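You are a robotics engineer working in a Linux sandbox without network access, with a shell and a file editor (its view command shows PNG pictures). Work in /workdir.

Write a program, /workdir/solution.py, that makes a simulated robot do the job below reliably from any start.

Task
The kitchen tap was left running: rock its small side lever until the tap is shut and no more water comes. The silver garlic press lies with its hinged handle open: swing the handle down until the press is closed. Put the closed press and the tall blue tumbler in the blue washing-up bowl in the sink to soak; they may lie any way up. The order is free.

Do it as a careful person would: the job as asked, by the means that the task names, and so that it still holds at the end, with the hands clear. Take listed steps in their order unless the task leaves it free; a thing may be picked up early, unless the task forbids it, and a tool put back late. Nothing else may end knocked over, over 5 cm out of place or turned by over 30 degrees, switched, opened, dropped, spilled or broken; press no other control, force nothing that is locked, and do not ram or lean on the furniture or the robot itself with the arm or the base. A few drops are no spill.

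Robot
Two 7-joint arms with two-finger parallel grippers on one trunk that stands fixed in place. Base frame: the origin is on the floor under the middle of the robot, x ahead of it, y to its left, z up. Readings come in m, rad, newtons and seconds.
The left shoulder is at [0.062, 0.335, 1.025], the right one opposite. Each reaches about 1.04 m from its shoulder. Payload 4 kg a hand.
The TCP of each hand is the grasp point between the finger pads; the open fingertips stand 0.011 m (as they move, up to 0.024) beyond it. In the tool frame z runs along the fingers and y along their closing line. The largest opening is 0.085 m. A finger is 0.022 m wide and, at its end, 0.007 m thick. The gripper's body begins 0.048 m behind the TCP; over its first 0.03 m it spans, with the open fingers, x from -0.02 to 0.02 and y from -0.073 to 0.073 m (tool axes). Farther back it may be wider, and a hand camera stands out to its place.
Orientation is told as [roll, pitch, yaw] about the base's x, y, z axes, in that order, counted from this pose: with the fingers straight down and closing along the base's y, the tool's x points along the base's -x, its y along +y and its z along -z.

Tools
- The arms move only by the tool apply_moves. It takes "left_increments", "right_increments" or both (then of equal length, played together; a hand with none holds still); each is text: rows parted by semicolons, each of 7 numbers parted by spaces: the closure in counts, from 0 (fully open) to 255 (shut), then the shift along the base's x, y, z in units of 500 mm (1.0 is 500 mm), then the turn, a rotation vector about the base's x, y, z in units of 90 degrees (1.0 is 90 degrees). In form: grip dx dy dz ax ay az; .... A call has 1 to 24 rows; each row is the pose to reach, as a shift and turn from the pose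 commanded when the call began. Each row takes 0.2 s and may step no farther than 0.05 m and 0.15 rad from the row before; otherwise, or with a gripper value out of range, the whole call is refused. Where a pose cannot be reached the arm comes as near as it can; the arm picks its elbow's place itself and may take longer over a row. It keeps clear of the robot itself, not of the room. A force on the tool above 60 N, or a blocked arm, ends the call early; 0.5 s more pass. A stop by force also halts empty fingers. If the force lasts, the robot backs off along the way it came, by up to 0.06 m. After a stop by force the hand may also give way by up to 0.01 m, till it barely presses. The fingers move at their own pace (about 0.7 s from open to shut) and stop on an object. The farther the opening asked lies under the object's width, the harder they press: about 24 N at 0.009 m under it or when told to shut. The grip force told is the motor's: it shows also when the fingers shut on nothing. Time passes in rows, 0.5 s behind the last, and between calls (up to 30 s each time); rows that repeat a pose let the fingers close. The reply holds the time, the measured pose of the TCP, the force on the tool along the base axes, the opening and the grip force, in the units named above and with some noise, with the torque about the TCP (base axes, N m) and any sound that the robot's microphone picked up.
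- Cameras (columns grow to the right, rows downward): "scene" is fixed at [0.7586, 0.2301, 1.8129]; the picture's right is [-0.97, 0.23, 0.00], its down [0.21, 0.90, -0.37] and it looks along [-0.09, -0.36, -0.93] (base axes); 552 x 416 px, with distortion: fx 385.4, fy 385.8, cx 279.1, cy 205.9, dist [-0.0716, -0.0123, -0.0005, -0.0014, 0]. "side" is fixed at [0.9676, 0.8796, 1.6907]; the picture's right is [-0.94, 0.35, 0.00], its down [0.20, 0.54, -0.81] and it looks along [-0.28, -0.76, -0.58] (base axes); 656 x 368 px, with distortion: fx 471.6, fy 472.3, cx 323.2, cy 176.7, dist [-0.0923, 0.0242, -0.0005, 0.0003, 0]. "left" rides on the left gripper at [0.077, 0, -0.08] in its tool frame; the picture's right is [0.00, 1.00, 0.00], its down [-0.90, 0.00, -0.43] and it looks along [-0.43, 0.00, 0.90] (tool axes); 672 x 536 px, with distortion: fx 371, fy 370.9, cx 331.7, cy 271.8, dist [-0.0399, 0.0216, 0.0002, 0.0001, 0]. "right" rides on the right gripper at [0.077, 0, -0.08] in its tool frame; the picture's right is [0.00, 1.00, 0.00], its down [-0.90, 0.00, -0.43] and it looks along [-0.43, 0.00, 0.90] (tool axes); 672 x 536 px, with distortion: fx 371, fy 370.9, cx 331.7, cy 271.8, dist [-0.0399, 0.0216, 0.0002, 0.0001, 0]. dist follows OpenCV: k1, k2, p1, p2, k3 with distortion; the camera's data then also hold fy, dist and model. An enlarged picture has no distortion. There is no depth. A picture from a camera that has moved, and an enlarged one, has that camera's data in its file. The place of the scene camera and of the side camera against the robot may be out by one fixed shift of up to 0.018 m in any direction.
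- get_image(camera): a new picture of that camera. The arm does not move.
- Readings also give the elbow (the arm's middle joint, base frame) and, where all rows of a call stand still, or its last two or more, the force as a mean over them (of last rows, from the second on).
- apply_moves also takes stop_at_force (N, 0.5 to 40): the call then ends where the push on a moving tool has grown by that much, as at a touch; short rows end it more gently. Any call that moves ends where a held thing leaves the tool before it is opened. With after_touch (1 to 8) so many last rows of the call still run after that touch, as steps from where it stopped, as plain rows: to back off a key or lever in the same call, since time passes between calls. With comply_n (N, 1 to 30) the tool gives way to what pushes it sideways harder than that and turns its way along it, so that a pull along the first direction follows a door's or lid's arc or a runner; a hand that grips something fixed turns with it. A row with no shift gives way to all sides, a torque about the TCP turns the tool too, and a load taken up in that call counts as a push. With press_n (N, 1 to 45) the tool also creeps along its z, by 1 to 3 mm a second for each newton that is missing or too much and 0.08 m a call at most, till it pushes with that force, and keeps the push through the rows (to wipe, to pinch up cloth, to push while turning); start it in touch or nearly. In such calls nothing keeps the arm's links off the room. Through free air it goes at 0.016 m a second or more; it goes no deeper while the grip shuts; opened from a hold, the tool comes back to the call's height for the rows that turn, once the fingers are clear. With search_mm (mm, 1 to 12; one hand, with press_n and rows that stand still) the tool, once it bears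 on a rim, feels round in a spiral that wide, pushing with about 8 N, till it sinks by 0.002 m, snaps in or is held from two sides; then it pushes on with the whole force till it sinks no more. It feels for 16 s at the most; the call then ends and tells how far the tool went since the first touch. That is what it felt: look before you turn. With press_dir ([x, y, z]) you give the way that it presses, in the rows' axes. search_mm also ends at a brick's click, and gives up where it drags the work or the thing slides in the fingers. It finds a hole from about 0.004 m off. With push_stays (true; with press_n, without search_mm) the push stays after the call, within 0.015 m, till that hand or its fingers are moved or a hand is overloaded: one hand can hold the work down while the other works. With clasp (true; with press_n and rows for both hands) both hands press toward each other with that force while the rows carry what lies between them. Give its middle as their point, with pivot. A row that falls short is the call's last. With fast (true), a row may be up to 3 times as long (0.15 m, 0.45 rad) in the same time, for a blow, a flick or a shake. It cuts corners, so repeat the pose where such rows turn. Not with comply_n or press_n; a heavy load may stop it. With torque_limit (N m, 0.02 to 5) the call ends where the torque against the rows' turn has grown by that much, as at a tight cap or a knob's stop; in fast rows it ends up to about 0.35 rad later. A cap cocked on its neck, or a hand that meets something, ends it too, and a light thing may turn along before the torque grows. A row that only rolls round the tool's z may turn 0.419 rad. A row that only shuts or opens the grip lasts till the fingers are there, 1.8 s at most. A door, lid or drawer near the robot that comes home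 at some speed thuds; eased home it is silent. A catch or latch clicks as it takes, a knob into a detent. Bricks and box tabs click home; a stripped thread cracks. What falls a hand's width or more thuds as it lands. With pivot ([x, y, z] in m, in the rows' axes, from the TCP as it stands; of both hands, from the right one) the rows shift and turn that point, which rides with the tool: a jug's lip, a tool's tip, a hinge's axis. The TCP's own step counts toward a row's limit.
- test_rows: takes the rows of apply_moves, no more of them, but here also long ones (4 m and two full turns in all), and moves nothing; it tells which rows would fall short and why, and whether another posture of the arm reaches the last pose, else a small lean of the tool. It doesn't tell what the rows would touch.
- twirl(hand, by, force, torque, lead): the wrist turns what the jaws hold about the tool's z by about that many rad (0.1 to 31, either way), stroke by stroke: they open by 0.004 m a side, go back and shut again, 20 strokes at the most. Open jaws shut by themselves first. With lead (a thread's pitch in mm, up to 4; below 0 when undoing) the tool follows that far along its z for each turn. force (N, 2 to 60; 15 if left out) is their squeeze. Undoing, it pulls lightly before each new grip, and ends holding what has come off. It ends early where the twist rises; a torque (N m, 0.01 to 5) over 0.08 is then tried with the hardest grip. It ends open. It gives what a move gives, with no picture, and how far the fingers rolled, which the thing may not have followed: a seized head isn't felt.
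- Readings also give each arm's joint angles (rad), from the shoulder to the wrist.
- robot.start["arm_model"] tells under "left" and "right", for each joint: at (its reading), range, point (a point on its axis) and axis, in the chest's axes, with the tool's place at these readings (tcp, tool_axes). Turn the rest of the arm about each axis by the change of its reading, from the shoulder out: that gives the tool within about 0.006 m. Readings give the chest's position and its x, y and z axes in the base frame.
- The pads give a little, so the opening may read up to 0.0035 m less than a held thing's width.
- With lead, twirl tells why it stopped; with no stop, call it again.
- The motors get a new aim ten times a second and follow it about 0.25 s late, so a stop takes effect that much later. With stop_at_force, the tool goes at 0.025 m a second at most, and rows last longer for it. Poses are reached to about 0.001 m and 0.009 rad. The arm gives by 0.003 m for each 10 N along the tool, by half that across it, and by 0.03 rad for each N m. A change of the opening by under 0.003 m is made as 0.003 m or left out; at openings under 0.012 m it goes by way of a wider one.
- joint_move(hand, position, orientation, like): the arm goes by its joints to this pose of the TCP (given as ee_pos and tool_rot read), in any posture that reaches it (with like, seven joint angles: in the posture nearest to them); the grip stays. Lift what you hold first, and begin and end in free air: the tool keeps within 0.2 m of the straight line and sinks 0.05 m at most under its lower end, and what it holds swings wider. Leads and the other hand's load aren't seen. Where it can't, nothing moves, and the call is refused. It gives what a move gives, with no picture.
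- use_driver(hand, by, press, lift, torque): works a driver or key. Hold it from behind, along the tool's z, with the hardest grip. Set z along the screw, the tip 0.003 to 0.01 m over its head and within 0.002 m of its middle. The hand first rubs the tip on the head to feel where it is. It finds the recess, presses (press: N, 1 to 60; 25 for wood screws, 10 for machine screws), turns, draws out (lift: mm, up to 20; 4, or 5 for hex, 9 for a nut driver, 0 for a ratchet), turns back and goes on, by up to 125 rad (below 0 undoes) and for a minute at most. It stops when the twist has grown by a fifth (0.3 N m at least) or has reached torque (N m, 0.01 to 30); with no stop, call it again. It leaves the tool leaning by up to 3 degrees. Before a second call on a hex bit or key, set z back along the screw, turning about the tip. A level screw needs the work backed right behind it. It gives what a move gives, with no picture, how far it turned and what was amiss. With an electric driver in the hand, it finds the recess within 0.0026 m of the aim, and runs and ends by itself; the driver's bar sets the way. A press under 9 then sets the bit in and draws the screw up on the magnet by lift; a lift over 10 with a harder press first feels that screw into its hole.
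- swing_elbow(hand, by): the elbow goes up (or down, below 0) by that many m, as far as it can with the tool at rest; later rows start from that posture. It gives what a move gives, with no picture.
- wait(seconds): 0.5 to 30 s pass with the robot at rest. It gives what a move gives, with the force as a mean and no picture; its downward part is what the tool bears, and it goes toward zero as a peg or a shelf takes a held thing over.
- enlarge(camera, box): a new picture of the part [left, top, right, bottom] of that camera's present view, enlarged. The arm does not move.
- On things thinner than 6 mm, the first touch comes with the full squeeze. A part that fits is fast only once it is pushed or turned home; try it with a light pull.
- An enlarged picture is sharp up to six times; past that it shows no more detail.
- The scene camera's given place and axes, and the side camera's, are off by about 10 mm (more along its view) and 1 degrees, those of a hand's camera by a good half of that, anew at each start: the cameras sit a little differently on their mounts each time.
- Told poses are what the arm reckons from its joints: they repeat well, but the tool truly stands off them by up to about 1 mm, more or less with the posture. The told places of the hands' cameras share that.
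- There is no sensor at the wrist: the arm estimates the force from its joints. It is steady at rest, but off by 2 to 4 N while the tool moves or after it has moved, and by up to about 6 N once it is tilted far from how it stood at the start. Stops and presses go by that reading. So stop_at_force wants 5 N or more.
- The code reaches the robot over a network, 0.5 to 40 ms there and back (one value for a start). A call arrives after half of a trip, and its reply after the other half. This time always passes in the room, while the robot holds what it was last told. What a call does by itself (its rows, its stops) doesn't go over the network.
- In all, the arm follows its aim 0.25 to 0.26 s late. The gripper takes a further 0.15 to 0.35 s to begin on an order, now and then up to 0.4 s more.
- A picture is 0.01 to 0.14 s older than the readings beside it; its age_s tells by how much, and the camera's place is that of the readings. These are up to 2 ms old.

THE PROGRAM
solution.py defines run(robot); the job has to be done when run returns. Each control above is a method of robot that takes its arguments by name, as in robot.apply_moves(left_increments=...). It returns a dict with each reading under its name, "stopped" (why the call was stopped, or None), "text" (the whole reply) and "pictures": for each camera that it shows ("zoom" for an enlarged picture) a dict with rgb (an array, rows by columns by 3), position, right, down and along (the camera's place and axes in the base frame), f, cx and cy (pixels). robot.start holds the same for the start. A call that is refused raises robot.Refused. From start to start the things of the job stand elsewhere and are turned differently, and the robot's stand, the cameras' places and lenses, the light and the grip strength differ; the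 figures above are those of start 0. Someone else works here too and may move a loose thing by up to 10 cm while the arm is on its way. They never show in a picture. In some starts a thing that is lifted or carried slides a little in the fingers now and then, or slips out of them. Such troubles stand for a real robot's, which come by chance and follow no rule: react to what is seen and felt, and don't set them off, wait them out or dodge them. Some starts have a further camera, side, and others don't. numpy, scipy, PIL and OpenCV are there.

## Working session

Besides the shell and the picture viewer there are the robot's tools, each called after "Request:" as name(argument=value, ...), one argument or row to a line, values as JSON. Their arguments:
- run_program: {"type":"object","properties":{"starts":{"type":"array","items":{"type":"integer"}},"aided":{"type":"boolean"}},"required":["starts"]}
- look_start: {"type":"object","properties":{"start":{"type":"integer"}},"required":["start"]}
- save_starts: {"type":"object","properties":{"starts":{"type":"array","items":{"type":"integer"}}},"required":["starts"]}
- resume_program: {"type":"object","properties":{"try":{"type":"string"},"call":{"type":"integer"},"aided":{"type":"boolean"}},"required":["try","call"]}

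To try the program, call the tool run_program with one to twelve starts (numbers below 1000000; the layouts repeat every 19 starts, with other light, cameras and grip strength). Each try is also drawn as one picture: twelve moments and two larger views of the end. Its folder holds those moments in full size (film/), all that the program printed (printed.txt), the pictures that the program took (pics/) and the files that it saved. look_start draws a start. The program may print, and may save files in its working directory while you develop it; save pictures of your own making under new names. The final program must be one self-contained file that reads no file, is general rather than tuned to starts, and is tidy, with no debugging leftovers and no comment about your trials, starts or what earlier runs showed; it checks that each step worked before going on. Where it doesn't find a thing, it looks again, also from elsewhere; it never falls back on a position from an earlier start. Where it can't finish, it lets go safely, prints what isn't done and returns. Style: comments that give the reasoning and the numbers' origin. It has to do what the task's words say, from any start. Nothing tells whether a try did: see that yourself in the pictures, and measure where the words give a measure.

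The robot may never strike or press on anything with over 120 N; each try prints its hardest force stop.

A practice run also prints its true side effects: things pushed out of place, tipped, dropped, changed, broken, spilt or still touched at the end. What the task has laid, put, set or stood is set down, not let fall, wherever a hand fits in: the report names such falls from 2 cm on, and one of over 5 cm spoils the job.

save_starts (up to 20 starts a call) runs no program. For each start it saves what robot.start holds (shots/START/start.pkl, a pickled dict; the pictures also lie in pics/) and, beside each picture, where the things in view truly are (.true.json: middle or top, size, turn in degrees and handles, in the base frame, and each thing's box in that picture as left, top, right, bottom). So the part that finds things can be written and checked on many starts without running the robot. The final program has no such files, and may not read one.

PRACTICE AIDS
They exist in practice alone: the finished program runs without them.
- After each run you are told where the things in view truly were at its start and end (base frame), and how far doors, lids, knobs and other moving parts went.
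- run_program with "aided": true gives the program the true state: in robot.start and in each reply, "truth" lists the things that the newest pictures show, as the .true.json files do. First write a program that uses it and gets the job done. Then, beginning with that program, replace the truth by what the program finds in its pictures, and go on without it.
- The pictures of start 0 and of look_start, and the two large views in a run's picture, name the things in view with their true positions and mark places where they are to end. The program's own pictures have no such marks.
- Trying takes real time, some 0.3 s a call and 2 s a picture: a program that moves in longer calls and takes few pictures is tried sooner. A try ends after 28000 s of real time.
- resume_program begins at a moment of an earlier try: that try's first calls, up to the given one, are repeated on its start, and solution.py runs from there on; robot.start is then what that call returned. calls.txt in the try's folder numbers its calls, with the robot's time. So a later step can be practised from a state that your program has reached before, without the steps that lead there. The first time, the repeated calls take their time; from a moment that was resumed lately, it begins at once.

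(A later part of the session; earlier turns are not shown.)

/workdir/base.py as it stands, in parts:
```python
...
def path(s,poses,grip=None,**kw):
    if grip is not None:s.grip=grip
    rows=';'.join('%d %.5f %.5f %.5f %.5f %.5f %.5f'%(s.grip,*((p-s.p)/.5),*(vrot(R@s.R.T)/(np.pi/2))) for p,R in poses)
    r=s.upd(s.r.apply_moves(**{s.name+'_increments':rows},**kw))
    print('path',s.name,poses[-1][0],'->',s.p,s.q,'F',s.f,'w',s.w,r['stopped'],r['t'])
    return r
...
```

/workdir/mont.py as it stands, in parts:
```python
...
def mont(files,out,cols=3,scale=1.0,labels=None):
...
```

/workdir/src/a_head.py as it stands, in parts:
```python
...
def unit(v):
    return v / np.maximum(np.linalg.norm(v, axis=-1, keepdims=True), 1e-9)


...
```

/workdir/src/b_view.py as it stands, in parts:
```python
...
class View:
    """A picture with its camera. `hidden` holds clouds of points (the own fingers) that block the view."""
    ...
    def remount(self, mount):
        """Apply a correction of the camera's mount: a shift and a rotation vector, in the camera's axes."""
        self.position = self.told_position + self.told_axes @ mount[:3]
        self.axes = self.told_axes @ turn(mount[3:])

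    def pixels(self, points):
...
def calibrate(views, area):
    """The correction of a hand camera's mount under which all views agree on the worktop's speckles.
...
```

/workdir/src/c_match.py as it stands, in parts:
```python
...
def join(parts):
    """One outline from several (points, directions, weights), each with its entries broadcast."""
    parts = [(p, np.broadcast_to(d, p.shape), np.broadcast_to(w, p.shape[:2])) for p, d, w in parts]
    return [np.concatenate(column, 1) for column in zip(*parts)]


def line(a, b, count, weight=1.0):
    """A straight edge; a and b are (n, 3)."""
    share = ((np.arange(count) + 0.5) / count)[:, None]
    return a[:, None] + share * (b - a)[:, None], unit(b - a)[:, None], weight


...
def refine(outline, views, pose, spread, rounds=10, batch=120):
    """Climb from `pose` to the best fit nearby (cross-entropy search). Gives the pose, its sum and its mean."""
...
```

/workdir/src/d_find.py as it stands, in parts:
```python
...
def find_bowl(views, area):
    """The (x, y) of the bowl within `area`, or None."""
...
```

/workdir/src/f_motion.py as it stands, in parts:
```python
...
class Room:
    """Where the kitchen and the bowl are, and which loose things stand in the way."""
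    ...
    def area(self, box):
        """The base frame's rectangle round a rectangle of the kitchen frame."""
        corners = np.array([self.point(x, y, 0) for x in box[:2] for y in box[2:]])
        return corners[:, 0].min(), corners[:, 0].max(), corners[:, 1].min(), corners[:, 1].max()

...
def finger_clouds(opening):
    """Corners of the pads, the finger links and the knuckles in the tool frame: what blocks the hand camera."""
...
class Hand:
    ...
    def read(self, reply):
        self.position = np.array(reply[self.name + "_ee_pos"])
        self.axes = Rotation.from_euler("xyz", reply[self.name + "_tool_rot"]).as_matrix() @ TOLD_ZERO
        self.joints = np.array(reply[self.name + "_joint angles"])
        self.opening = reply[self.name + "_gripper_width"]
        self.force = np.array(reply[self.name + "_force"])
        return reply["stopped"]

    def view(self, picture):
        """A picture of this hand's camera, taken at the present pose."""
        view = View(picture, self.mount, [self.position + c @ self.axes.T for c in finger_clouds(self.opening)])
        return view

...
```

```bash
cd /workdir && cat src/f_motion.py tail_survey.py; cat dev.py mont.py show.py t1.py
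```

```text
# ---------------------------------------------------------------------------------------------------------
# The room
# ---------------------------------------------------------------------------------------------------------
# What the arms keep off, as boxes (x from, x to, y from, y to, z from, z to) in the kitchen frame.
FURNITURE = np.array([
    (*WORKTOP[:2], WORKTOP[2], PLATE[2], 0, WORKTOP_Z),             # worktop right of the sink
    (WORKTOP[0], PLATE[0], *WORKTOP[2:], 0, WORKTOP_Z),             # worktop in front of it
    (PLATE[0], BASIN[0], PLATE[2], WORKTOP[3], 0, SINK_Z),          # the plate round the basin, on four sides
    (BASIN[1], WORKTOP[1], PLATE[2], WORKTOP[3], 0, SINK_Z),
    (*PLATE[:2], PLATE[2], BASIN[2], 0, SINK_Z),
    (*PLATE[:2], BASIN[3], WORKTOP[3], 0, SINK_Z),
    (*BASIN, 0, BASIN_Z),
    (0.40, 1.0, -1.0, 2.0, 0, 2.5),                                 # wall
    (-0.22, 0.5, -1.2, -0.452, 0, 2.0),                             # fridge
    (-0.157, 0.033, -0.452, -0.370, 0.985, 1.5),                    # tea towel hanging on it
    (0.091, 0.263, -0.322, -0.140, 0, 1.03),                        # basket with sponge and paste
    (0.230, 0.286, -0.133, -0.077, 0, 1.06),                        # hand soap
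    (0.208, 0.276, -0.120, -0.090, 1.05, 1.125),                    # its pump
    (0.270, 0.42, -0.322, -0.110, 0, 1.40),                         # dish soap and brushes
    (0.318, 0.358, 0.036, 0.078, 0, 1.20),                          # the tap's column,
    (0.285, 0.345, 0.060, 0.130, 1.09, 1.21),                       # its spout with the rag on it,
    (0.250, 0.310, 0.105, 0.175, 1.09, 1.21),
    (0.216, 0.270, 0.150, 0.205, 1.108, 1.20),                      # and its nozzle
    (0.025, 0.34, 0.530, 0.650, 0, 1.0),                            # mugs
    (0.020, 0.33, 0.670, 1.6, 0, 1.02),                             # rack and dishes
])


def balls(a, b, radius):
    """A rod as overlapping balls, rows of (x, y, z, radius)."""
    centres = spaced(a, b, radius * 0.8)
    return np.c_[centres, np.full(len(centres), radius)]


def placed(cloud, position, axes):
    """Balls given in a frame of their own, in the base frame."""
    return np.c_[position + cloud[:, :3] @ axes.T, cloud[:, 3]]


class Room:
    """Where the kitchen and the bowl are, and which loose things stand in the way."""

    def __init__(self, pose):
        self.set_pose(pose)
        self.bowl = None
        self.loose = {}

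    def set_pose(self, pose):
        self.pose = pose
        self.origin, self.heading, self.axes = np.r_[pose[:2], 0], pose[2], turn(pose[2] * Z)

    def point(self, x, y, z):
        """A point of the kitchen frame, in the base frame."""
        return self.origin + self.axes @ (x, y, z)

    def local(self, points):
        return (points - self.origin) @ self.axes

    def area(self, box):
        """The base frame's rectangle round a rectangle of the kitchen frame."""
        corners = np.array([self.point(x, y, 0) for x in box[:2] for y in box[2:]])
        return corners[:, 0].min(), corners[:, 0].max(), corners[:, 1].min(), corners[:, 1].max()

    def clearance(self, cloud, ignore=None):
        """The least gap between these balls and the room; `ignore` names a thing that may be touched."""
        centres, radii = cloud[:, :3], cloud[:, 3]
        local = self.local(centres)[:, None]
        outside = np.maximum(np.maximum(FURNITURE[:, 0::2] - local, local - FURNITURE[:, 1::2]), 0)
        gaps = [np.linalg.norm(outside, axis=2).min(1)]
        for name, thing in self.loose.items():
            if name != ignore:
                gaps.append((np.linalg.norm(centres[:, None] - thing[:, :3], axis=2) - thing[:, 3]).min(1))
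        if self.bowl is not None:
            # The bowl's wall is a straight stroke in the plane of radius and height, 8 mm thick at the rim.
            foot, rim = np.array([BOWL_FLOOR_R + 0.004, BOWL_FLOOR_Z]), np.array([BOWL_MOUTH_R + 0.004, BOWL_RIM_Z - 0.003])
            offset = np.c_[np.linalg.norm(centres[:, :2] - self.bowl, axis=1), centres[:, 2]] - foot
            share = np.clip(offset @ (rim - foot) / np.sum((rim - foot) ** 2), 0, 1)
            gaps.append(np.linalg.norm(offset - share[:, None] * (rim - foot), axis=1) - 0.004)
        return (np.min(gaps, 0) - radii).min()


# ---------------------------------------------------------------------------------------------------------
# The arms
# ---------------------------------------------------------------------------------------------------------
FULL_OPENING = 0.085
FINGER_HALF_WIDTH = 0.011
TOLD_ZERO = np.diag([-1.0, 1.0, -1.0])          # the tool's axes when roll, pitch and yaw read zero


def fingertip(opening):
    """How far the fingertips stand beyond the TCP: they swing forward as the fingers shut."""
    return 0.024 - 0.013 * (opening / FULL_OPENING) ** 2


def gripper_balls(opening):
    """The gripper in the tool frame. The pads are true to size; the rest has a few millimetres to spare."""
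    half, tip = opening / 2, fingertip(opening)
    parts = [balls((0, 0, -0.092), (0, 0, -0.15), 0.046),                       # palm
             balls((0.055, 0, -0.105), (0.082, 0, -0.092), 0.028),              # hand camera
             balls((0.06, -0.03, -0.17), (0.06, 0.03, -0.17), 0.03)]            # block on the wrist
    for side in (1, -1):
        for x in (-0.007, 0.007):
            parts.append(balls((x, side * (half + 0.004), tip - 0.004), (x, side * (half + 0.006), tip - 0.03), 0.0045))
        parts.append(balls((0, side * (half + 0.013), tip - 0.045), (0, side * (0.036 + 0.5 * half), -0.066), 0.019))
    return np.vstack(parts)


def finger_clouds(opening):
    """Corners of the pads, the finger links and the knuckles in the tool frame: what blocks the hand camera."""
    half, tip = opening / 2, fingertip(opening)
    sections = [[(half, tip), (half + 0.013, tip), (half, tip - 0.04), (half + 0.018, tip - 0.04)],
                [(half, tip - 0.035), (half + 0.03, tip - 0.035), (half, -0.06), (0.05 + 0.6 * half, -0.055)]]
    return [np.array([(x, side * y, z) for y, z in section for x in (-0.014, 0.014)])
            for side in (1, -1) for section in sections]


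class Hand:
    """One arm with its gripper and camera."""

    def __init__(self, robot, name, room):
        self.robot, self.name, self.room = robot, name, room
        self.model = robot.start["arm_model"][name]
        self.chest = np.array(robot.start["chest position"])
        self.limits = np.array(self.model["range"])
        self.mount = np.zeros(6)
        self.grip = 0
        self.read(robot.start)
        points, axes, tcp, self.stretched_axes = self.kinematics(np.zeros(7))
        self.shoulder = np.r_[points[0, :2], points[1, 2]]
        self.upper_arm, self.forearm, self.wrist_to_tcp = np.diff([*points[[1, 3, 5], 2], tcp[2]])
        self.senses = np.sign(axes.sum(1))      # stretched upright, each joint's axis is plus or minus y or z

    def read(self, reply):
        self.position = np.array(reply[self.name + "_ee_pos"])
        self.axes = Rotation.from_euler("xyz", reply[self.name + "_tool_rot"]).as_matrix() @ TOLD_ZERO
        self.joints = np.array(reply[self.name + "_joint angles"])
        self.opening = reply[self.name + "_gripper_width"]
        self.force = np.array(reply[self.name + "_force"])
        return reply["stopped"]

    def view(self, picture):
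        """A picture of this hand's camera, taken at the present pose."""
        view = View(picture, self.mount, [self.position + c @ self.axes.T for c in finger_clouds(self.opening)])
        return view

    def look(self):
        return self.view(self.robot.get_image(camera=self.name)["pictures"][self.name])

    # -- Planning ------------------------------------------------------------------------------------------
    def kinematics(self, joints):
        """Points and axes of the joints, then the TCP and the tool's axes."""
        rotation, shift, points, axes = np.eye(3), self.chest, [], []
        for axis, point, angle in zip(self.model["axis"], self.model["point"], joints - self.model["at"]):
            points.append(rotation @ point + shift)
            axes.append(rotation @ axis)
            joint = turn(np.multiply(axis, angle))
            rotation, shift = rotation @ joint, shift + rotation @ (point - joint @ point)
        return (np.array(points), np.array(axes), rotation @ self.model["tcp"] + shift,
                rotation @ np.transpose(self.model["tool_axes"]))

    def solve(self, position, axes):
        """The joint angles with the elbow straight up, or None if the pose is out of comfortable reach."""
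        reach = position - self.wrist_to_tcp * axes[:, 2] - self.shoulder
        length, a, b = np.linalg.norm(reach), self.upper_arm, self.forearm
        if not 0.3 < length < a + b - 0.012:
            return None
        elbow = np.arccos((length ** 2 - a * a - b * b) / (2 * a * b))
        lift = np.arccos(reach[2] / length) - np.arctan2(b * np.sin(elbow), a + b * np.cos(elbow))
        wrist = (turn(heading_of(reach) * Z) @ turn((lift + elbow) * Y)).T @ axes @ self.stretched_axes.T
        bend = np.arccos(np.clip(wrist[2, 2], -1, 1))
        joints = self.senses * [heading_of(reach), lift, 0, elbow, heading_of(wrist[:, 2]), bend,
                                np.arctan2(wrist[2, 1], -wrist[2, 0])]
        # Near a straight wrist the robot's own solver throws the elbow about, so that is left out too.
        if bend < 0.25 or abs(joints[4]) > 1.7 or (np.abs(joints - self.limits.mean(1)) > np.ptp(self.limits, axis=1) / 2 - 0.1).any():
            return None
        return joints

    def body(self, joints, opening):
        """The whole arm as balls, with a centimetre or two to spare for an elbow that the robot places itself."""
        points, _, position, axes = self.kinematics(joints)
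        return np.vstack([placed(gripper_balls(opening), position, axes),
                          balls(position - 0.16 * axes[:, 2], points[5], 0.052), [(*points[5], 0.075)],
                          balls(points[5], points[3], 0.06), [(*points[3], 0.085)]])

    def clearance(self, poses, opening, load=None, ignore=None):
        """The least gap to the room over these poses, -1 if one is out of reach. `load` is in the tool frame."""
        least, before = 1.0, None
        for position, axes in poses:
            joints = self.solve(position, axes)
            if joints is None or (before is not None and abs(joints[6] - before[6]) > np.pi):
                return -1.0
            cloud = self.body(joints, opening)
            if load is not None:
                cloud = np.vstack([cloud, placed(load, position, axes)])
            least, before = min(least, self.room.clearance(cloud, ignore)), joints
            if least <= 0:
                break
        return least

    def route(self, position, axes):
        """Joint angles to go by to this pose, straight or over raised places; None if there is no clear way."""
        def raised(place, lean):
            tries = (self.solve(place + up * Z - back * unit((place - self.shoulder) * [1, 1, 0]), lean)
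                     for up, back in ((0.1, 0.03), (0.1, 0.1), (0.05, 0.15), (0.12, 0.2)))
            return next((joints for joints in tries if joints is not None), None)

        goal = self.solve(position, axes)
        first, last, rest = raised(self.position, self.axes), raised(position, axes), self.solve(*self.rest_pose())
        for way in ([goal], [first, goal], [last, goal], [first, last, goal], [rest, goal], [first, rest, last, goal]):
            if any(joints is None for joints in way):
                continue
            # The pose where the arm stands is not held against the way, only those after it.
            steps = [joints for a, b in zip([self.joints] + way, way) for joints in spaced(a, b, 0.06)[1:]]
            if all(self.room.clearance(self.body(joints, self.opening)) > 0.004 for joints in steps):
                return way
        return None

    def rest_pose(self):
        """High in front of the own shoulder: clear of the worktop, the fridge and the other arm's work."""
        return np.array([0.43, 0.42 if self.name == "left" else -0.33, 1.24]), tool(0.0, 20 * DEG)

    # -- Moving --------------------------------------------------------------------------------------------
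    def travel(self, position, axes):
        """Go through free air by the joints, which keeps the elbow up. Tells whether the hand arrived."""
        for joints in self.route(position, axes) or []:
            _, _, place, lean = self.kinematics(joints)
            if np.linalg.norm(place - position) < 0.005:
                place, lean = position, axes    # the model of the arm is good to a few millimetres only
            try:
                reply = self.robot.joint_move(hand=self.name, position=place.tolist(), like=joints.tolist(),
                                              orientation=Rotation.from_matrix(lean @ TOLD_ZERO).as_euler("xyz").tolist())
            except self.robot.Refused:
                break
            if self.read(reply):
                break
        return self.is_at(position, axes)

    def is_at(self, position, axes):
        return np.linalg.norm(self.position - position) < 0.004 and np.linalg.norm(rotvec(self.axes @ axes.T)) < 0.04

    def play(self, poses, **options):
        """Play poses as rows, 0.2 s each. Returns why the robot stopped early, or None."""
        for first in range(0, len(poses), 24):
            rows = "; ".join("%d %.5f %.5f %.5f %.5f %.5f %.5f" % (
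                self.grip, *((position - self.position) / 0.5), *(rotvec(axes @ self.axes.T) / (90 * DEG)))
                for position, axes in poses[first:first + 24])
            stopped = self.read(self.robot.apply_moves(**{self.name + "_increments": rows}, **options))
            if stopped:
                return stopped
        return None

    def glide(self, position, axes=None, step=0.03, **options):
        """Go in a straight line, `step` per row."""
        return self.play(between((self.position, self.axes), (position, self.axes if axes is None else axes), step), **options)

    def set_opening(self, opening):
        self.grip = int(round(255 * (1 - opening / FULL_OPENING)))
        self.play([(self.position, self.axes)] * 2)


def between(start, end, step=0.03, angle=0.12):
    """Poses on the straight way from one pose to another, without the first."""
    shift, spin = end[0] - start[0], rotvec(end[1] @ start[1].T)
    count = int(np.ceil(max(np.linalg.norm(shift) / step, np.linalg.norm(spin) / angle, 1)))
    return [(start[0] + shift * k / count, turn(spin * k / count) @ start[1]) for k in range(1, count + 1)]


import pickle
def run(robot):
    st=robot.start
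    room=Room(max((find_sink(View(st['pictures'][c])) for c in ('scene','side') if c in st['pictures']),key=lambda f:f[0])[1])
    L,R=Hand(robot,'left',room),Hand(robot,'right',room)
    log={'truth':st['truth'],'rough':room.pose,'left':[],'right':[]}
    def keep(h,pic): log[h.name].append((pic,h.position,h.axes,h.opening))
    for h in (L,R): keep(h,st['pictures'][h.name])
    plan={L:[(-.17,.5,1.26,0,25),(-.13,.33,1.25,35,40),(-.13,.55,1.25,-45,45)],
          R:[(-.13,-.12,1.2,0,25),(-.13,-.04,1.17,-45,48),(.06,-.02,1.22,12,42),(.15,-.01,1.11,5,46)]}
    for h,ps in plan.items():
        for x,y,z,a,b in ps:
            ok=h.travel(room.point(x,y,z),tool(room.heading+a*DEG,b*DEG))
            r=robot.get_image(camera=h.name);keep(h,r['pictures'][h.name])
            print(h.name,ok,h.position,h.joints)
        if h is L: print(L.travel(*L.rest_pose()))
    for k,v in log.items():
        if k in('left','right'):
            for i,(pic,*rest) in enumerate(v):
                pic=dict(pic);pic['rgb']=cv2.imencode('.png',pic['rgb'])[1];v[i]=(pic,*rest)
    pickle.dump(log,open('survey.pkl','wb'))
import numpy as np, cv2, json, glob, pickle, os
def loadpic(f):
    f=f.replace('.png','')
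    d=json.load(open(f+'.json'))
    for k in('position','right','down','along','dist'):
        if k in d:d[k]=np.array(d[k],float)
    d['rgb']=cv2.imread(f+'.png')[:,:,::-1].copy()
    return d
import cv2,sys,numpy as np
def mont(files,out,cols=3,scale=1.0,labels=None):
    ims=[]
    for i,f in enumerate(files):
        im=cv2.imread(f) if isinstance(f,str) else f
        im=cv2.resize(im,None,fx=scale,fy=scale,interpolation=cv2.INTER_AREA if scale<1 else cv2.INTER_CUBIC)
        lab=labels[i] if labels else (f[-30:] if isinstance(f,str) else str(i))
        cv2.putText(im,lab,(4,14),0,0.5,(0,255,255),1)
        ims.append(im)
    h=max(i.shape[0] for i in ims); w=max(i.shape[1] for i in ims)
    rows=(len(ims)+cols-1)//cols
    M=np.zeros((rows*h,cols*w,3),np.uint8)
    for k,i in enumerate(ims):
        M[k//cols*h:k//cols*h+i.shape[0],k%cols*w:k%cols*w+i.shape[1]]=i
    cv2.imwrite(out,M)
if __name__=='__main__':
    mont(sys.argv[4:],sys.argv[1],int(sys.argv[2]),float(sys.argv[3]))
import sys,re
for l in open(sys.argv[1]+'/printed.txt'):
    l=re.sub(r"'(handles|moves|axis|shut_open|size|foot_top_z)': (\[\[.*?\]\]|\[.*?\]|'\w+'),? ?","",l.rstrip())
    l=l.replace("the force on the tool changed by as much as was asked; the commanded pose now lies on the row's line, as far along as the tool got","FORCE")
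    print(l[:260])
from dev import *
import sys,time
exec(''.join(open(f).read() for f in sorted(glob.glob('src/[a-d]_*.py'))))
np.set_printoptions(precision=4,suppress=True,linewidth=200)
for i in map(int,sys.argv[1:]):
    s=pickle.load(open(f'shots/{i}/start.pkl','rb'))
    th={}
    for f in glob.glob(f'shots/{i}/pics/*.true.json'):
        for t in json.load(open(f))['things']: th[t['name']]=t
    K=np.array([.637,th['washing-up bowl']['centre'][1]-.163,0])
    o=[];t=time.time()
    for c in ('scene','side','left','right'):
        if c not in s['pictures']:o.append('--');continue
        m,p=find_sink(View(s['pictures'][c]))
        o.append('%s %.2f %s'%(c,m,None if p is None else np.round((p-K)*1000).astype(int)))
    print(i,' | '.join(o),'%.1f'%(time.time()-t))
```

View /workdir/start0/pics/000_scene.png

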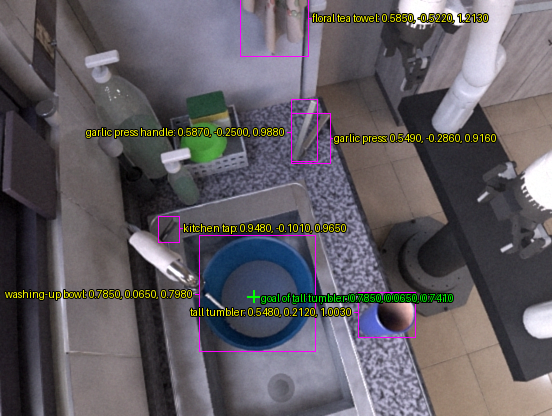

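Request:
run_program(
  starts=[0],
  aided=true,
)

```text
start 0: the program ran to its end; ended at 47 s after 15 calls; force stops 0; side effects: none; picture: runs/008_start0/film.png
truly, at the start (base frame, m): kitchen tap middle [0.948, -0.101, 0.965], turned to 14.0 degrees (shut 0.0, open 40.0); garlic press handle middle [0.587, -0.25, 0.988], turned to 59.9 degrees (shut 0.0, open 115.0); garlic press middle [0.549, -0.286, 0.916], turned -47.0 degrees; washing-up bowl middle [0.785, 0.065, 0.798], turned 180.0 degrees; tall tumbler middle [0.548, 0.212, 1.003], turned 176.0 degrees; floral tea towel middle [0.585, -0.522, 1.213], its own corners [[0.584, -0.535, 1.485], [0.655, -0.552, 1.194], [0.596, -0.524, 0.989], [0.491, -0.556, 1.106]], 11% lying open; small pot holder middle [0.576, -0.544, 1.361], its own corners [[0.575, -0.545, 1.424], [0.522, -0.529, 1.361], [0.577, -0.541, 1.301], [0.631, -0.542, 1.363]], 34% lying open
truly, at the end (base frame, m): kitchen tap middle [0.948, -0.101, 0.965], turned to 14.0 degrees (shut 0.0, open 40.0); garlic press handle middle [0.587, -0.25, 0.988], turned to 59.9 degrees (shut 0.0, open 115.0); garlic press middle [0.549, -0.286, 0.916], turned -47.0 degrees; washing-up bowl middle [0.785, 0.065, 0.798], turned 180.0 degrees; tall tumbler middle [0.548, 0.212, 1.003], turned 176.0 degrees; hand soap bottle pump middle [0.881, -0.203, 1.103], slid to -0.0 (shut 0.0, open 0.014); hand soap bottle middle [0.895, -0.203, 0.99], turned -90.0 degrees; dish rag middle [0.924, 0.024, 1.162], its own corners [[0.954, 0.003, 1.102], [0.904, 0.061, 1.109], [0.9, 0.039, 1.118], [0.942, -0.023, 1.122]], 24% lying open; dish paste tub middle [0.825, -0.293, 0.965], turned 180.0 degrees; dish brush middle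 [0.998, -0.238, 1.04], turned 180.0 degrees; sponge basket middle [0.815, -0.325, 0.938], turned 180.0 degrees; sponge middle [0.798, -0.382, 1.008]; dish soap bottle middle [0.968, -0.328, 1.077], turned -90.0 degrees; brush pot middle [0.998, -0.238, 0.958], turned 180.0 degrees; soap block middle [0.8, -0.367, 0.949], turned 180.0 degrees; dish soap bottle pump middle [0.954, -0.328, 1.278], slid to -0.0 (shut 0.0, open 0.014)
truly, parts that move: kitchen tap turns from 0 (shut) to 40 (open) degrees: 14 at the start, 14 to 14 on the way, 14 at the end; garlic press handle turns from 0 (shut) to 115 (open) degrees: 59.9 at the start, 59.9 to 59.9 on the way, 59.9 at the end; hand soap bottle pump slides from 0 (shut) to 14 (open) mm: -0 at the start, -0 to -0 on the way, -0 at the end; dish soap bottle pump slides from 0 (shut) to 14 (open) mm: -0 at the start, -0 to -0 on the way, -0 at the end
left True [0.4528 0.3916 1.2599] [-0.202 -0.075  0.023  1.335 -0.086  1.452  0.201]
left True [0.496  0.2222 1.25  ] [ 0.654  0.106 -0.033  1.325  0.677  1.518 -1.285]
left True [0.492  0.4419 1.2497] [-0.73   0.159  0.051  1.325 -0.798  1.613  1.491]
True
right True [ 0.5039 -0.2273  1.1999] [ 0.375  0.035  0.077  1.426  0.119  1.258 -0.293]
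right True [ 0.5029 -0.1477  1.1698] [ 0.904  0.312  0.024  1.412  0.829  1.524 -1.731]
right True [ 0.6916 -0.1242  1.2198] [ 0.342  0.354 -0.017  1.121  0.115  0.941 -0.159]
right True [ 0.782  -0.1126  1.1095] [ 0.367  0.571  0.002  1.173  0.309  0.635 -0.435]
```

```bash
cd /workdir && ls runs/008_start0 runs/008_start0/pics | head -40; cat runs/008_start0/calls.txt | cut -c1-200; python mont.py view/s.png 3 0.8 runs/008_start0/pics/*_left.png runs/008_start0/pics/*_right.png
```

```text
runs/008_start0:
calls.txt
film
film.png
pics
printed.txt
solution.py
survey.pkl

runs/008_start0/pics:
000_left.json
000_left.png
000_right.json
000_right.png
000_scene.json
000_scene.png
000_side.json
000_side.png
003_left.json
003_left.png
006_left.json
006_left.png
009_left.json
009_left.png
013_right.json
013_right.png
015_right.json
015_right.png
018_right.json
018_right.png
020_right.json
020_right.png
1 8.5 s joint_move
2 8.6 s get_image
3 13.6 s joint_move
4 13.6 s get_image
5 22.2 s joint_move
6 22.3 s get_image
7 26.4 s joint_move
8 35.3 s joint_move
9 35.3 s get_image
10 40.2 s joint_move
11 40.2 s get_image
12 45.5 s joint_move
13 45.5 s get_image
14 47.2 s joint_move
15 47.3 s get_image
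```

View /workdir/view/s.png

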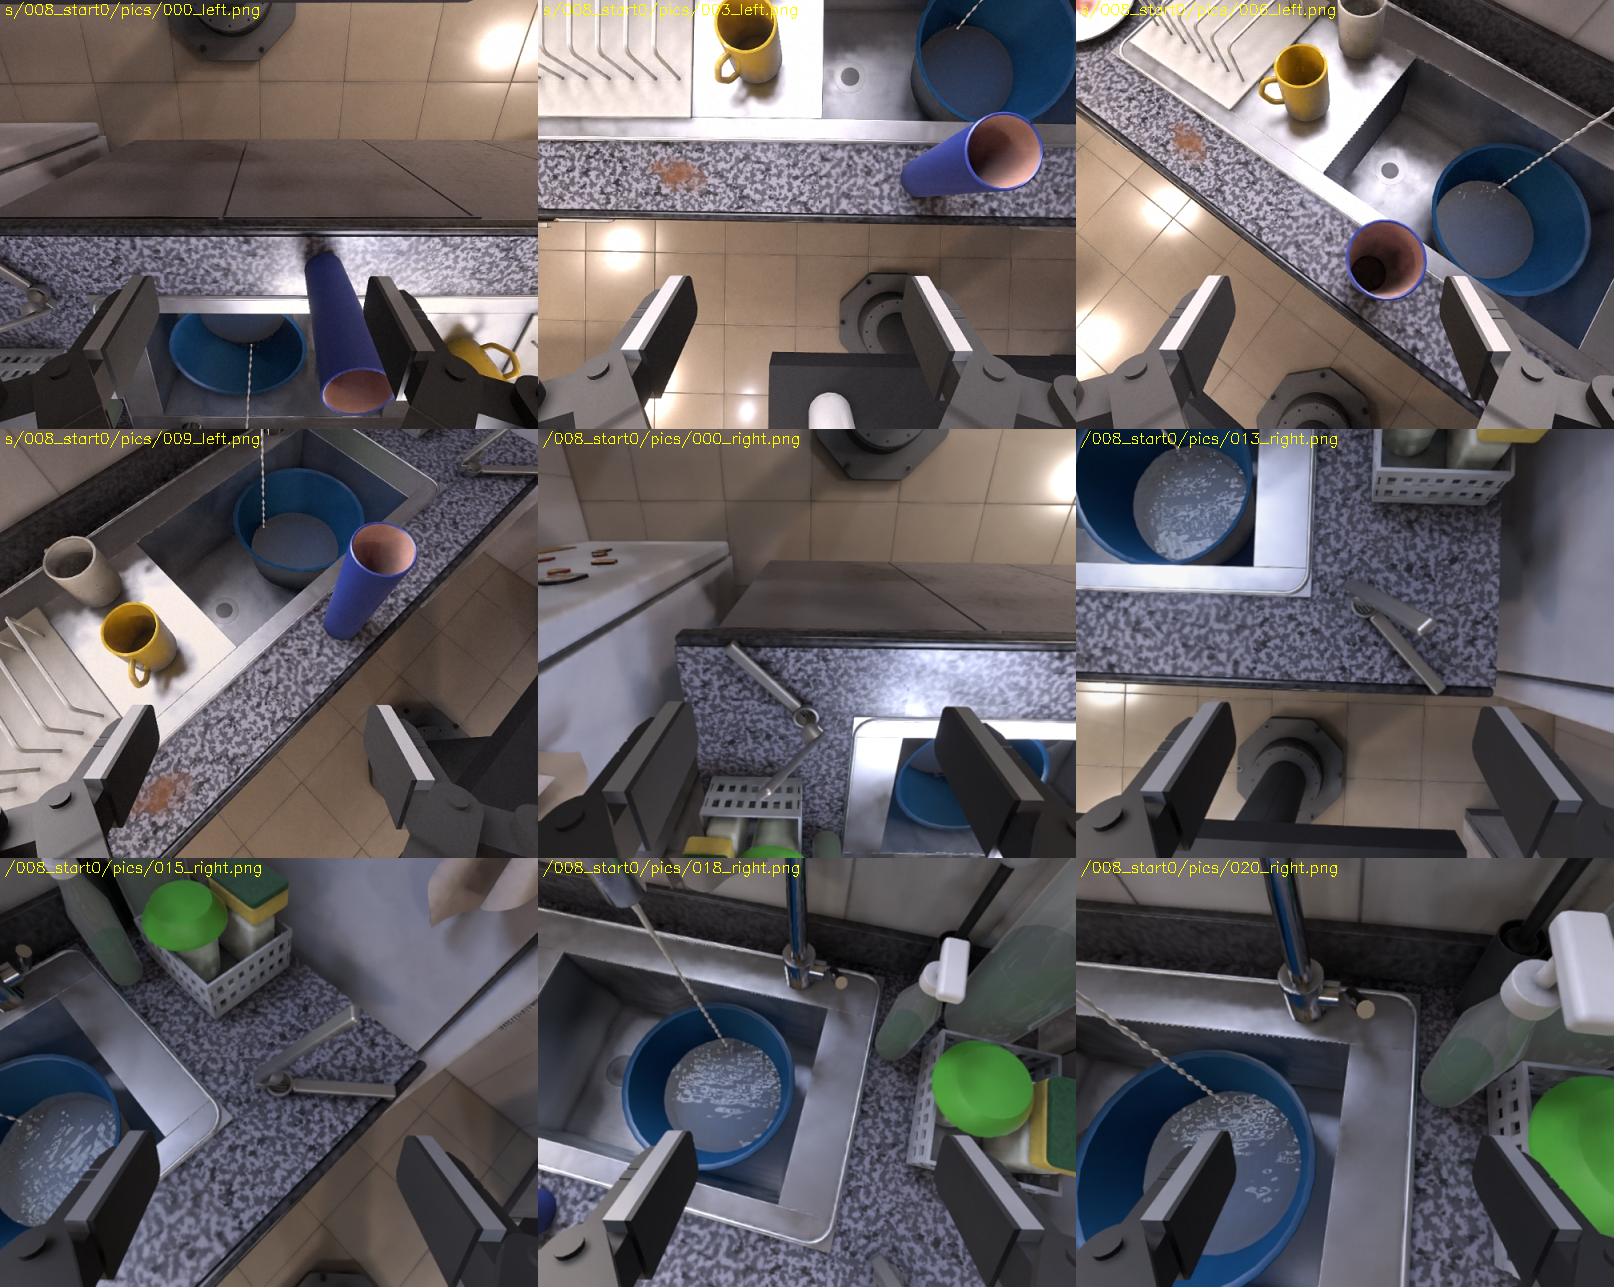

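```bash
cd /workdir && cat > sv.py <<'EOF'
from dev import *
import sys,time
from mont import mont
exec(''.join(open(f).read() for f in sorted(glob.glob('src/[a-f]_*.py'))))
np.set_printoptions(precision=4,suppress=True,linewidth=200)
def survey(i):
    d=sorted(glob.glob(f'runs/*_start{i}/survey.pkl'))[-1]
    log=pickle.load(open(d,'rb'))
    V={}
    for h in('left','right'):
        V[h]=[]
        for pic,pos,ax,op in log[h]:
            pic['rgb']=cv2.imdecode(pic['rgb'],1)
            V[h].append(View(pic,np.zeros(6),[pos+c@ax.T for c in finger_clouds(op)]))
    T={t['name']:t for t in log['truth']}
    for f in glob.glob(f'shots/{i}/pics/*.true.json'):
        for t in json.load(open(f))['things']: T[t['name']]=t
    K=np.array([.637,T['washing-up bowl']['centre'][1]-.163,0])
    if os.path.exists(f'mounts/{i}.npy'):
        m=np.load(f'mounts/{i}.npy')
        for h,mm in zip(('left','right'),m):
            for v in V[h]: v.remount(mm)
    return V,T,K,log['rough']
def draw(im,view,outline,pose,col=(0,255,0),s=1):
    p,d,w=outline(np.array([pose],float),view.position)
    px=view.pixels(p[0]);d2=unit(view.pixels(p[0]+.001*d[0])-px)
    for q,e,ww in zip(px,d2,w[0]):
        if ww==0 or abs(q).max()>3000: continue
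        q=(q+.5)*s-.5
        cv2.line(im,tuple(np.round((q-e*1.0*s)*16).astype(int)),tuple(np.round((q+e*1.0*s)*16).astype(int)),col if ww>0 else (0,0,255),1,cv2.LINE_AA,4)
    return im
def bgr(v,s=1): 
    im=v.rgb[:,:,::-1].copy()
    return im if s==1 else cv2.resize(im,None,fx=s,fy=s,interpolation=cv2.INTER_CUBIC)
EOF
mkdir -p mounts; cat > t2.py <<'EOF'
from sv import *
for i in map(int,sys.argv[1:]):
    V,T,K,rough=survey(i)
    for h in V:
        for v in V[h]: v.remount(np.zeros(6))
    room=Room(rough);t=time.time()
    mL=calibrate(V['left'],room.area((-.17,0,-.1,.9)))
    mR=calibrate(V['right'][:4],room.area((-.17,.15,-.33,.3)))
    print(i,'L',None if mL is None else mL*1000,'R',None if mR is None else mR*1000,'%.1f'%(time.time()-t))
    if mL is None or mR is None: continue
    np.save(f'mounts/{i}.npy',[mL,mR])
    for v in V['right']: v.remount(mR)
    for v in V['left']: v.remount(mL)
    o=[]
    for h in V:
        p,_,m=refine(sink_outline,V[h],K,(.003,.003,.005))
        b=find_bowl(V[h],Room(p).area((.1,.2,.1,.36)))
        o.append('%s sink %s %.2f bowl %s'%(h,np.round((p-K)*1000,1),m,None if b is None else np.round((b-T['washing-up bowl']['centre'][:2])*1000,1)))
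    print('   ',' | '.join(o))
EOF
python t2.py 0; python -c "
import numpy as np;print(np.load('fix0_left.npy')*1000,np.load('fix0_right.npy')*1000)"
cat > t3.py <<'EOF'
from sv import *
V,T,K,rough=survey(0)
ims=[]
for v in (V['left'][1],V['right'][2]):
    im=bgr(v);im[~v.seen]//=2;im[~v.seen,2]+=60
    ims.append(draw(im,v,sink_outline,K))
mont(ims,'view/s.png',2)
EOF
python t3.py
```

```text
0 L [ 2.1864 -1.6647 -4.617  -5.9941 -5.5426  0.62  ] R [ -2.6527   3.725   11.6717   6.9112 -14.5073 -14.8057] 1.8
    left sink [-0.1  1.3 -1.4] 0.78 bowl [-2.2  0.2] | right sink [-0.1  0.  -1. ] 0.90 bowl [-0.8 -1.5]
[ 3.38653948e+00  2.49824897e-01 -6.97284036e+00 -5.36633001e+00
 -6.87157929e+00 -1.00984528e+00  9.08145382e+02] [ -2.98503054   3.77873297  11.27864794   6.50104496 -13.63637867
 -14.49328082 903.95306231]
```

View /workdir/view/s.png

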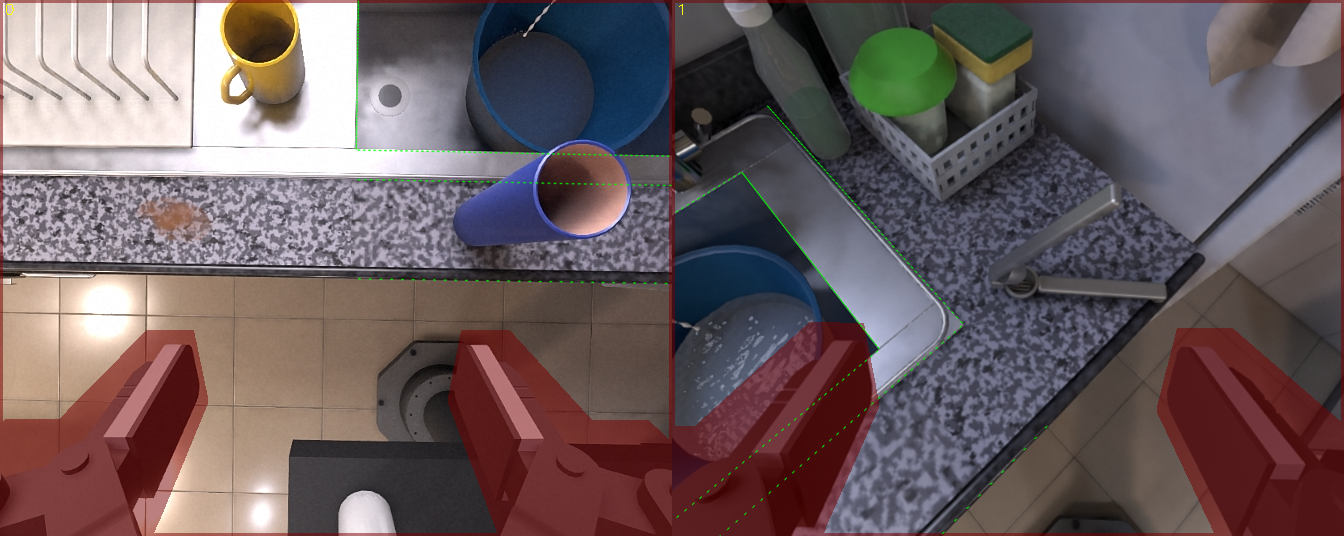

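```bash
cd /workdir && sed -i "s/            print(h.name,ok,h.position,h.joints)/            if not ok: print(h.name,ok,x,y,z,h.position,h.joints)/; s/if h is L: print(L.travel(\*L.rest_pose()))/if h is L: L.travel(*L.rest_pose())/" tail_survey.py && cat src/*.py tail_survey.py > solution.py
```

```text
(no output)
```

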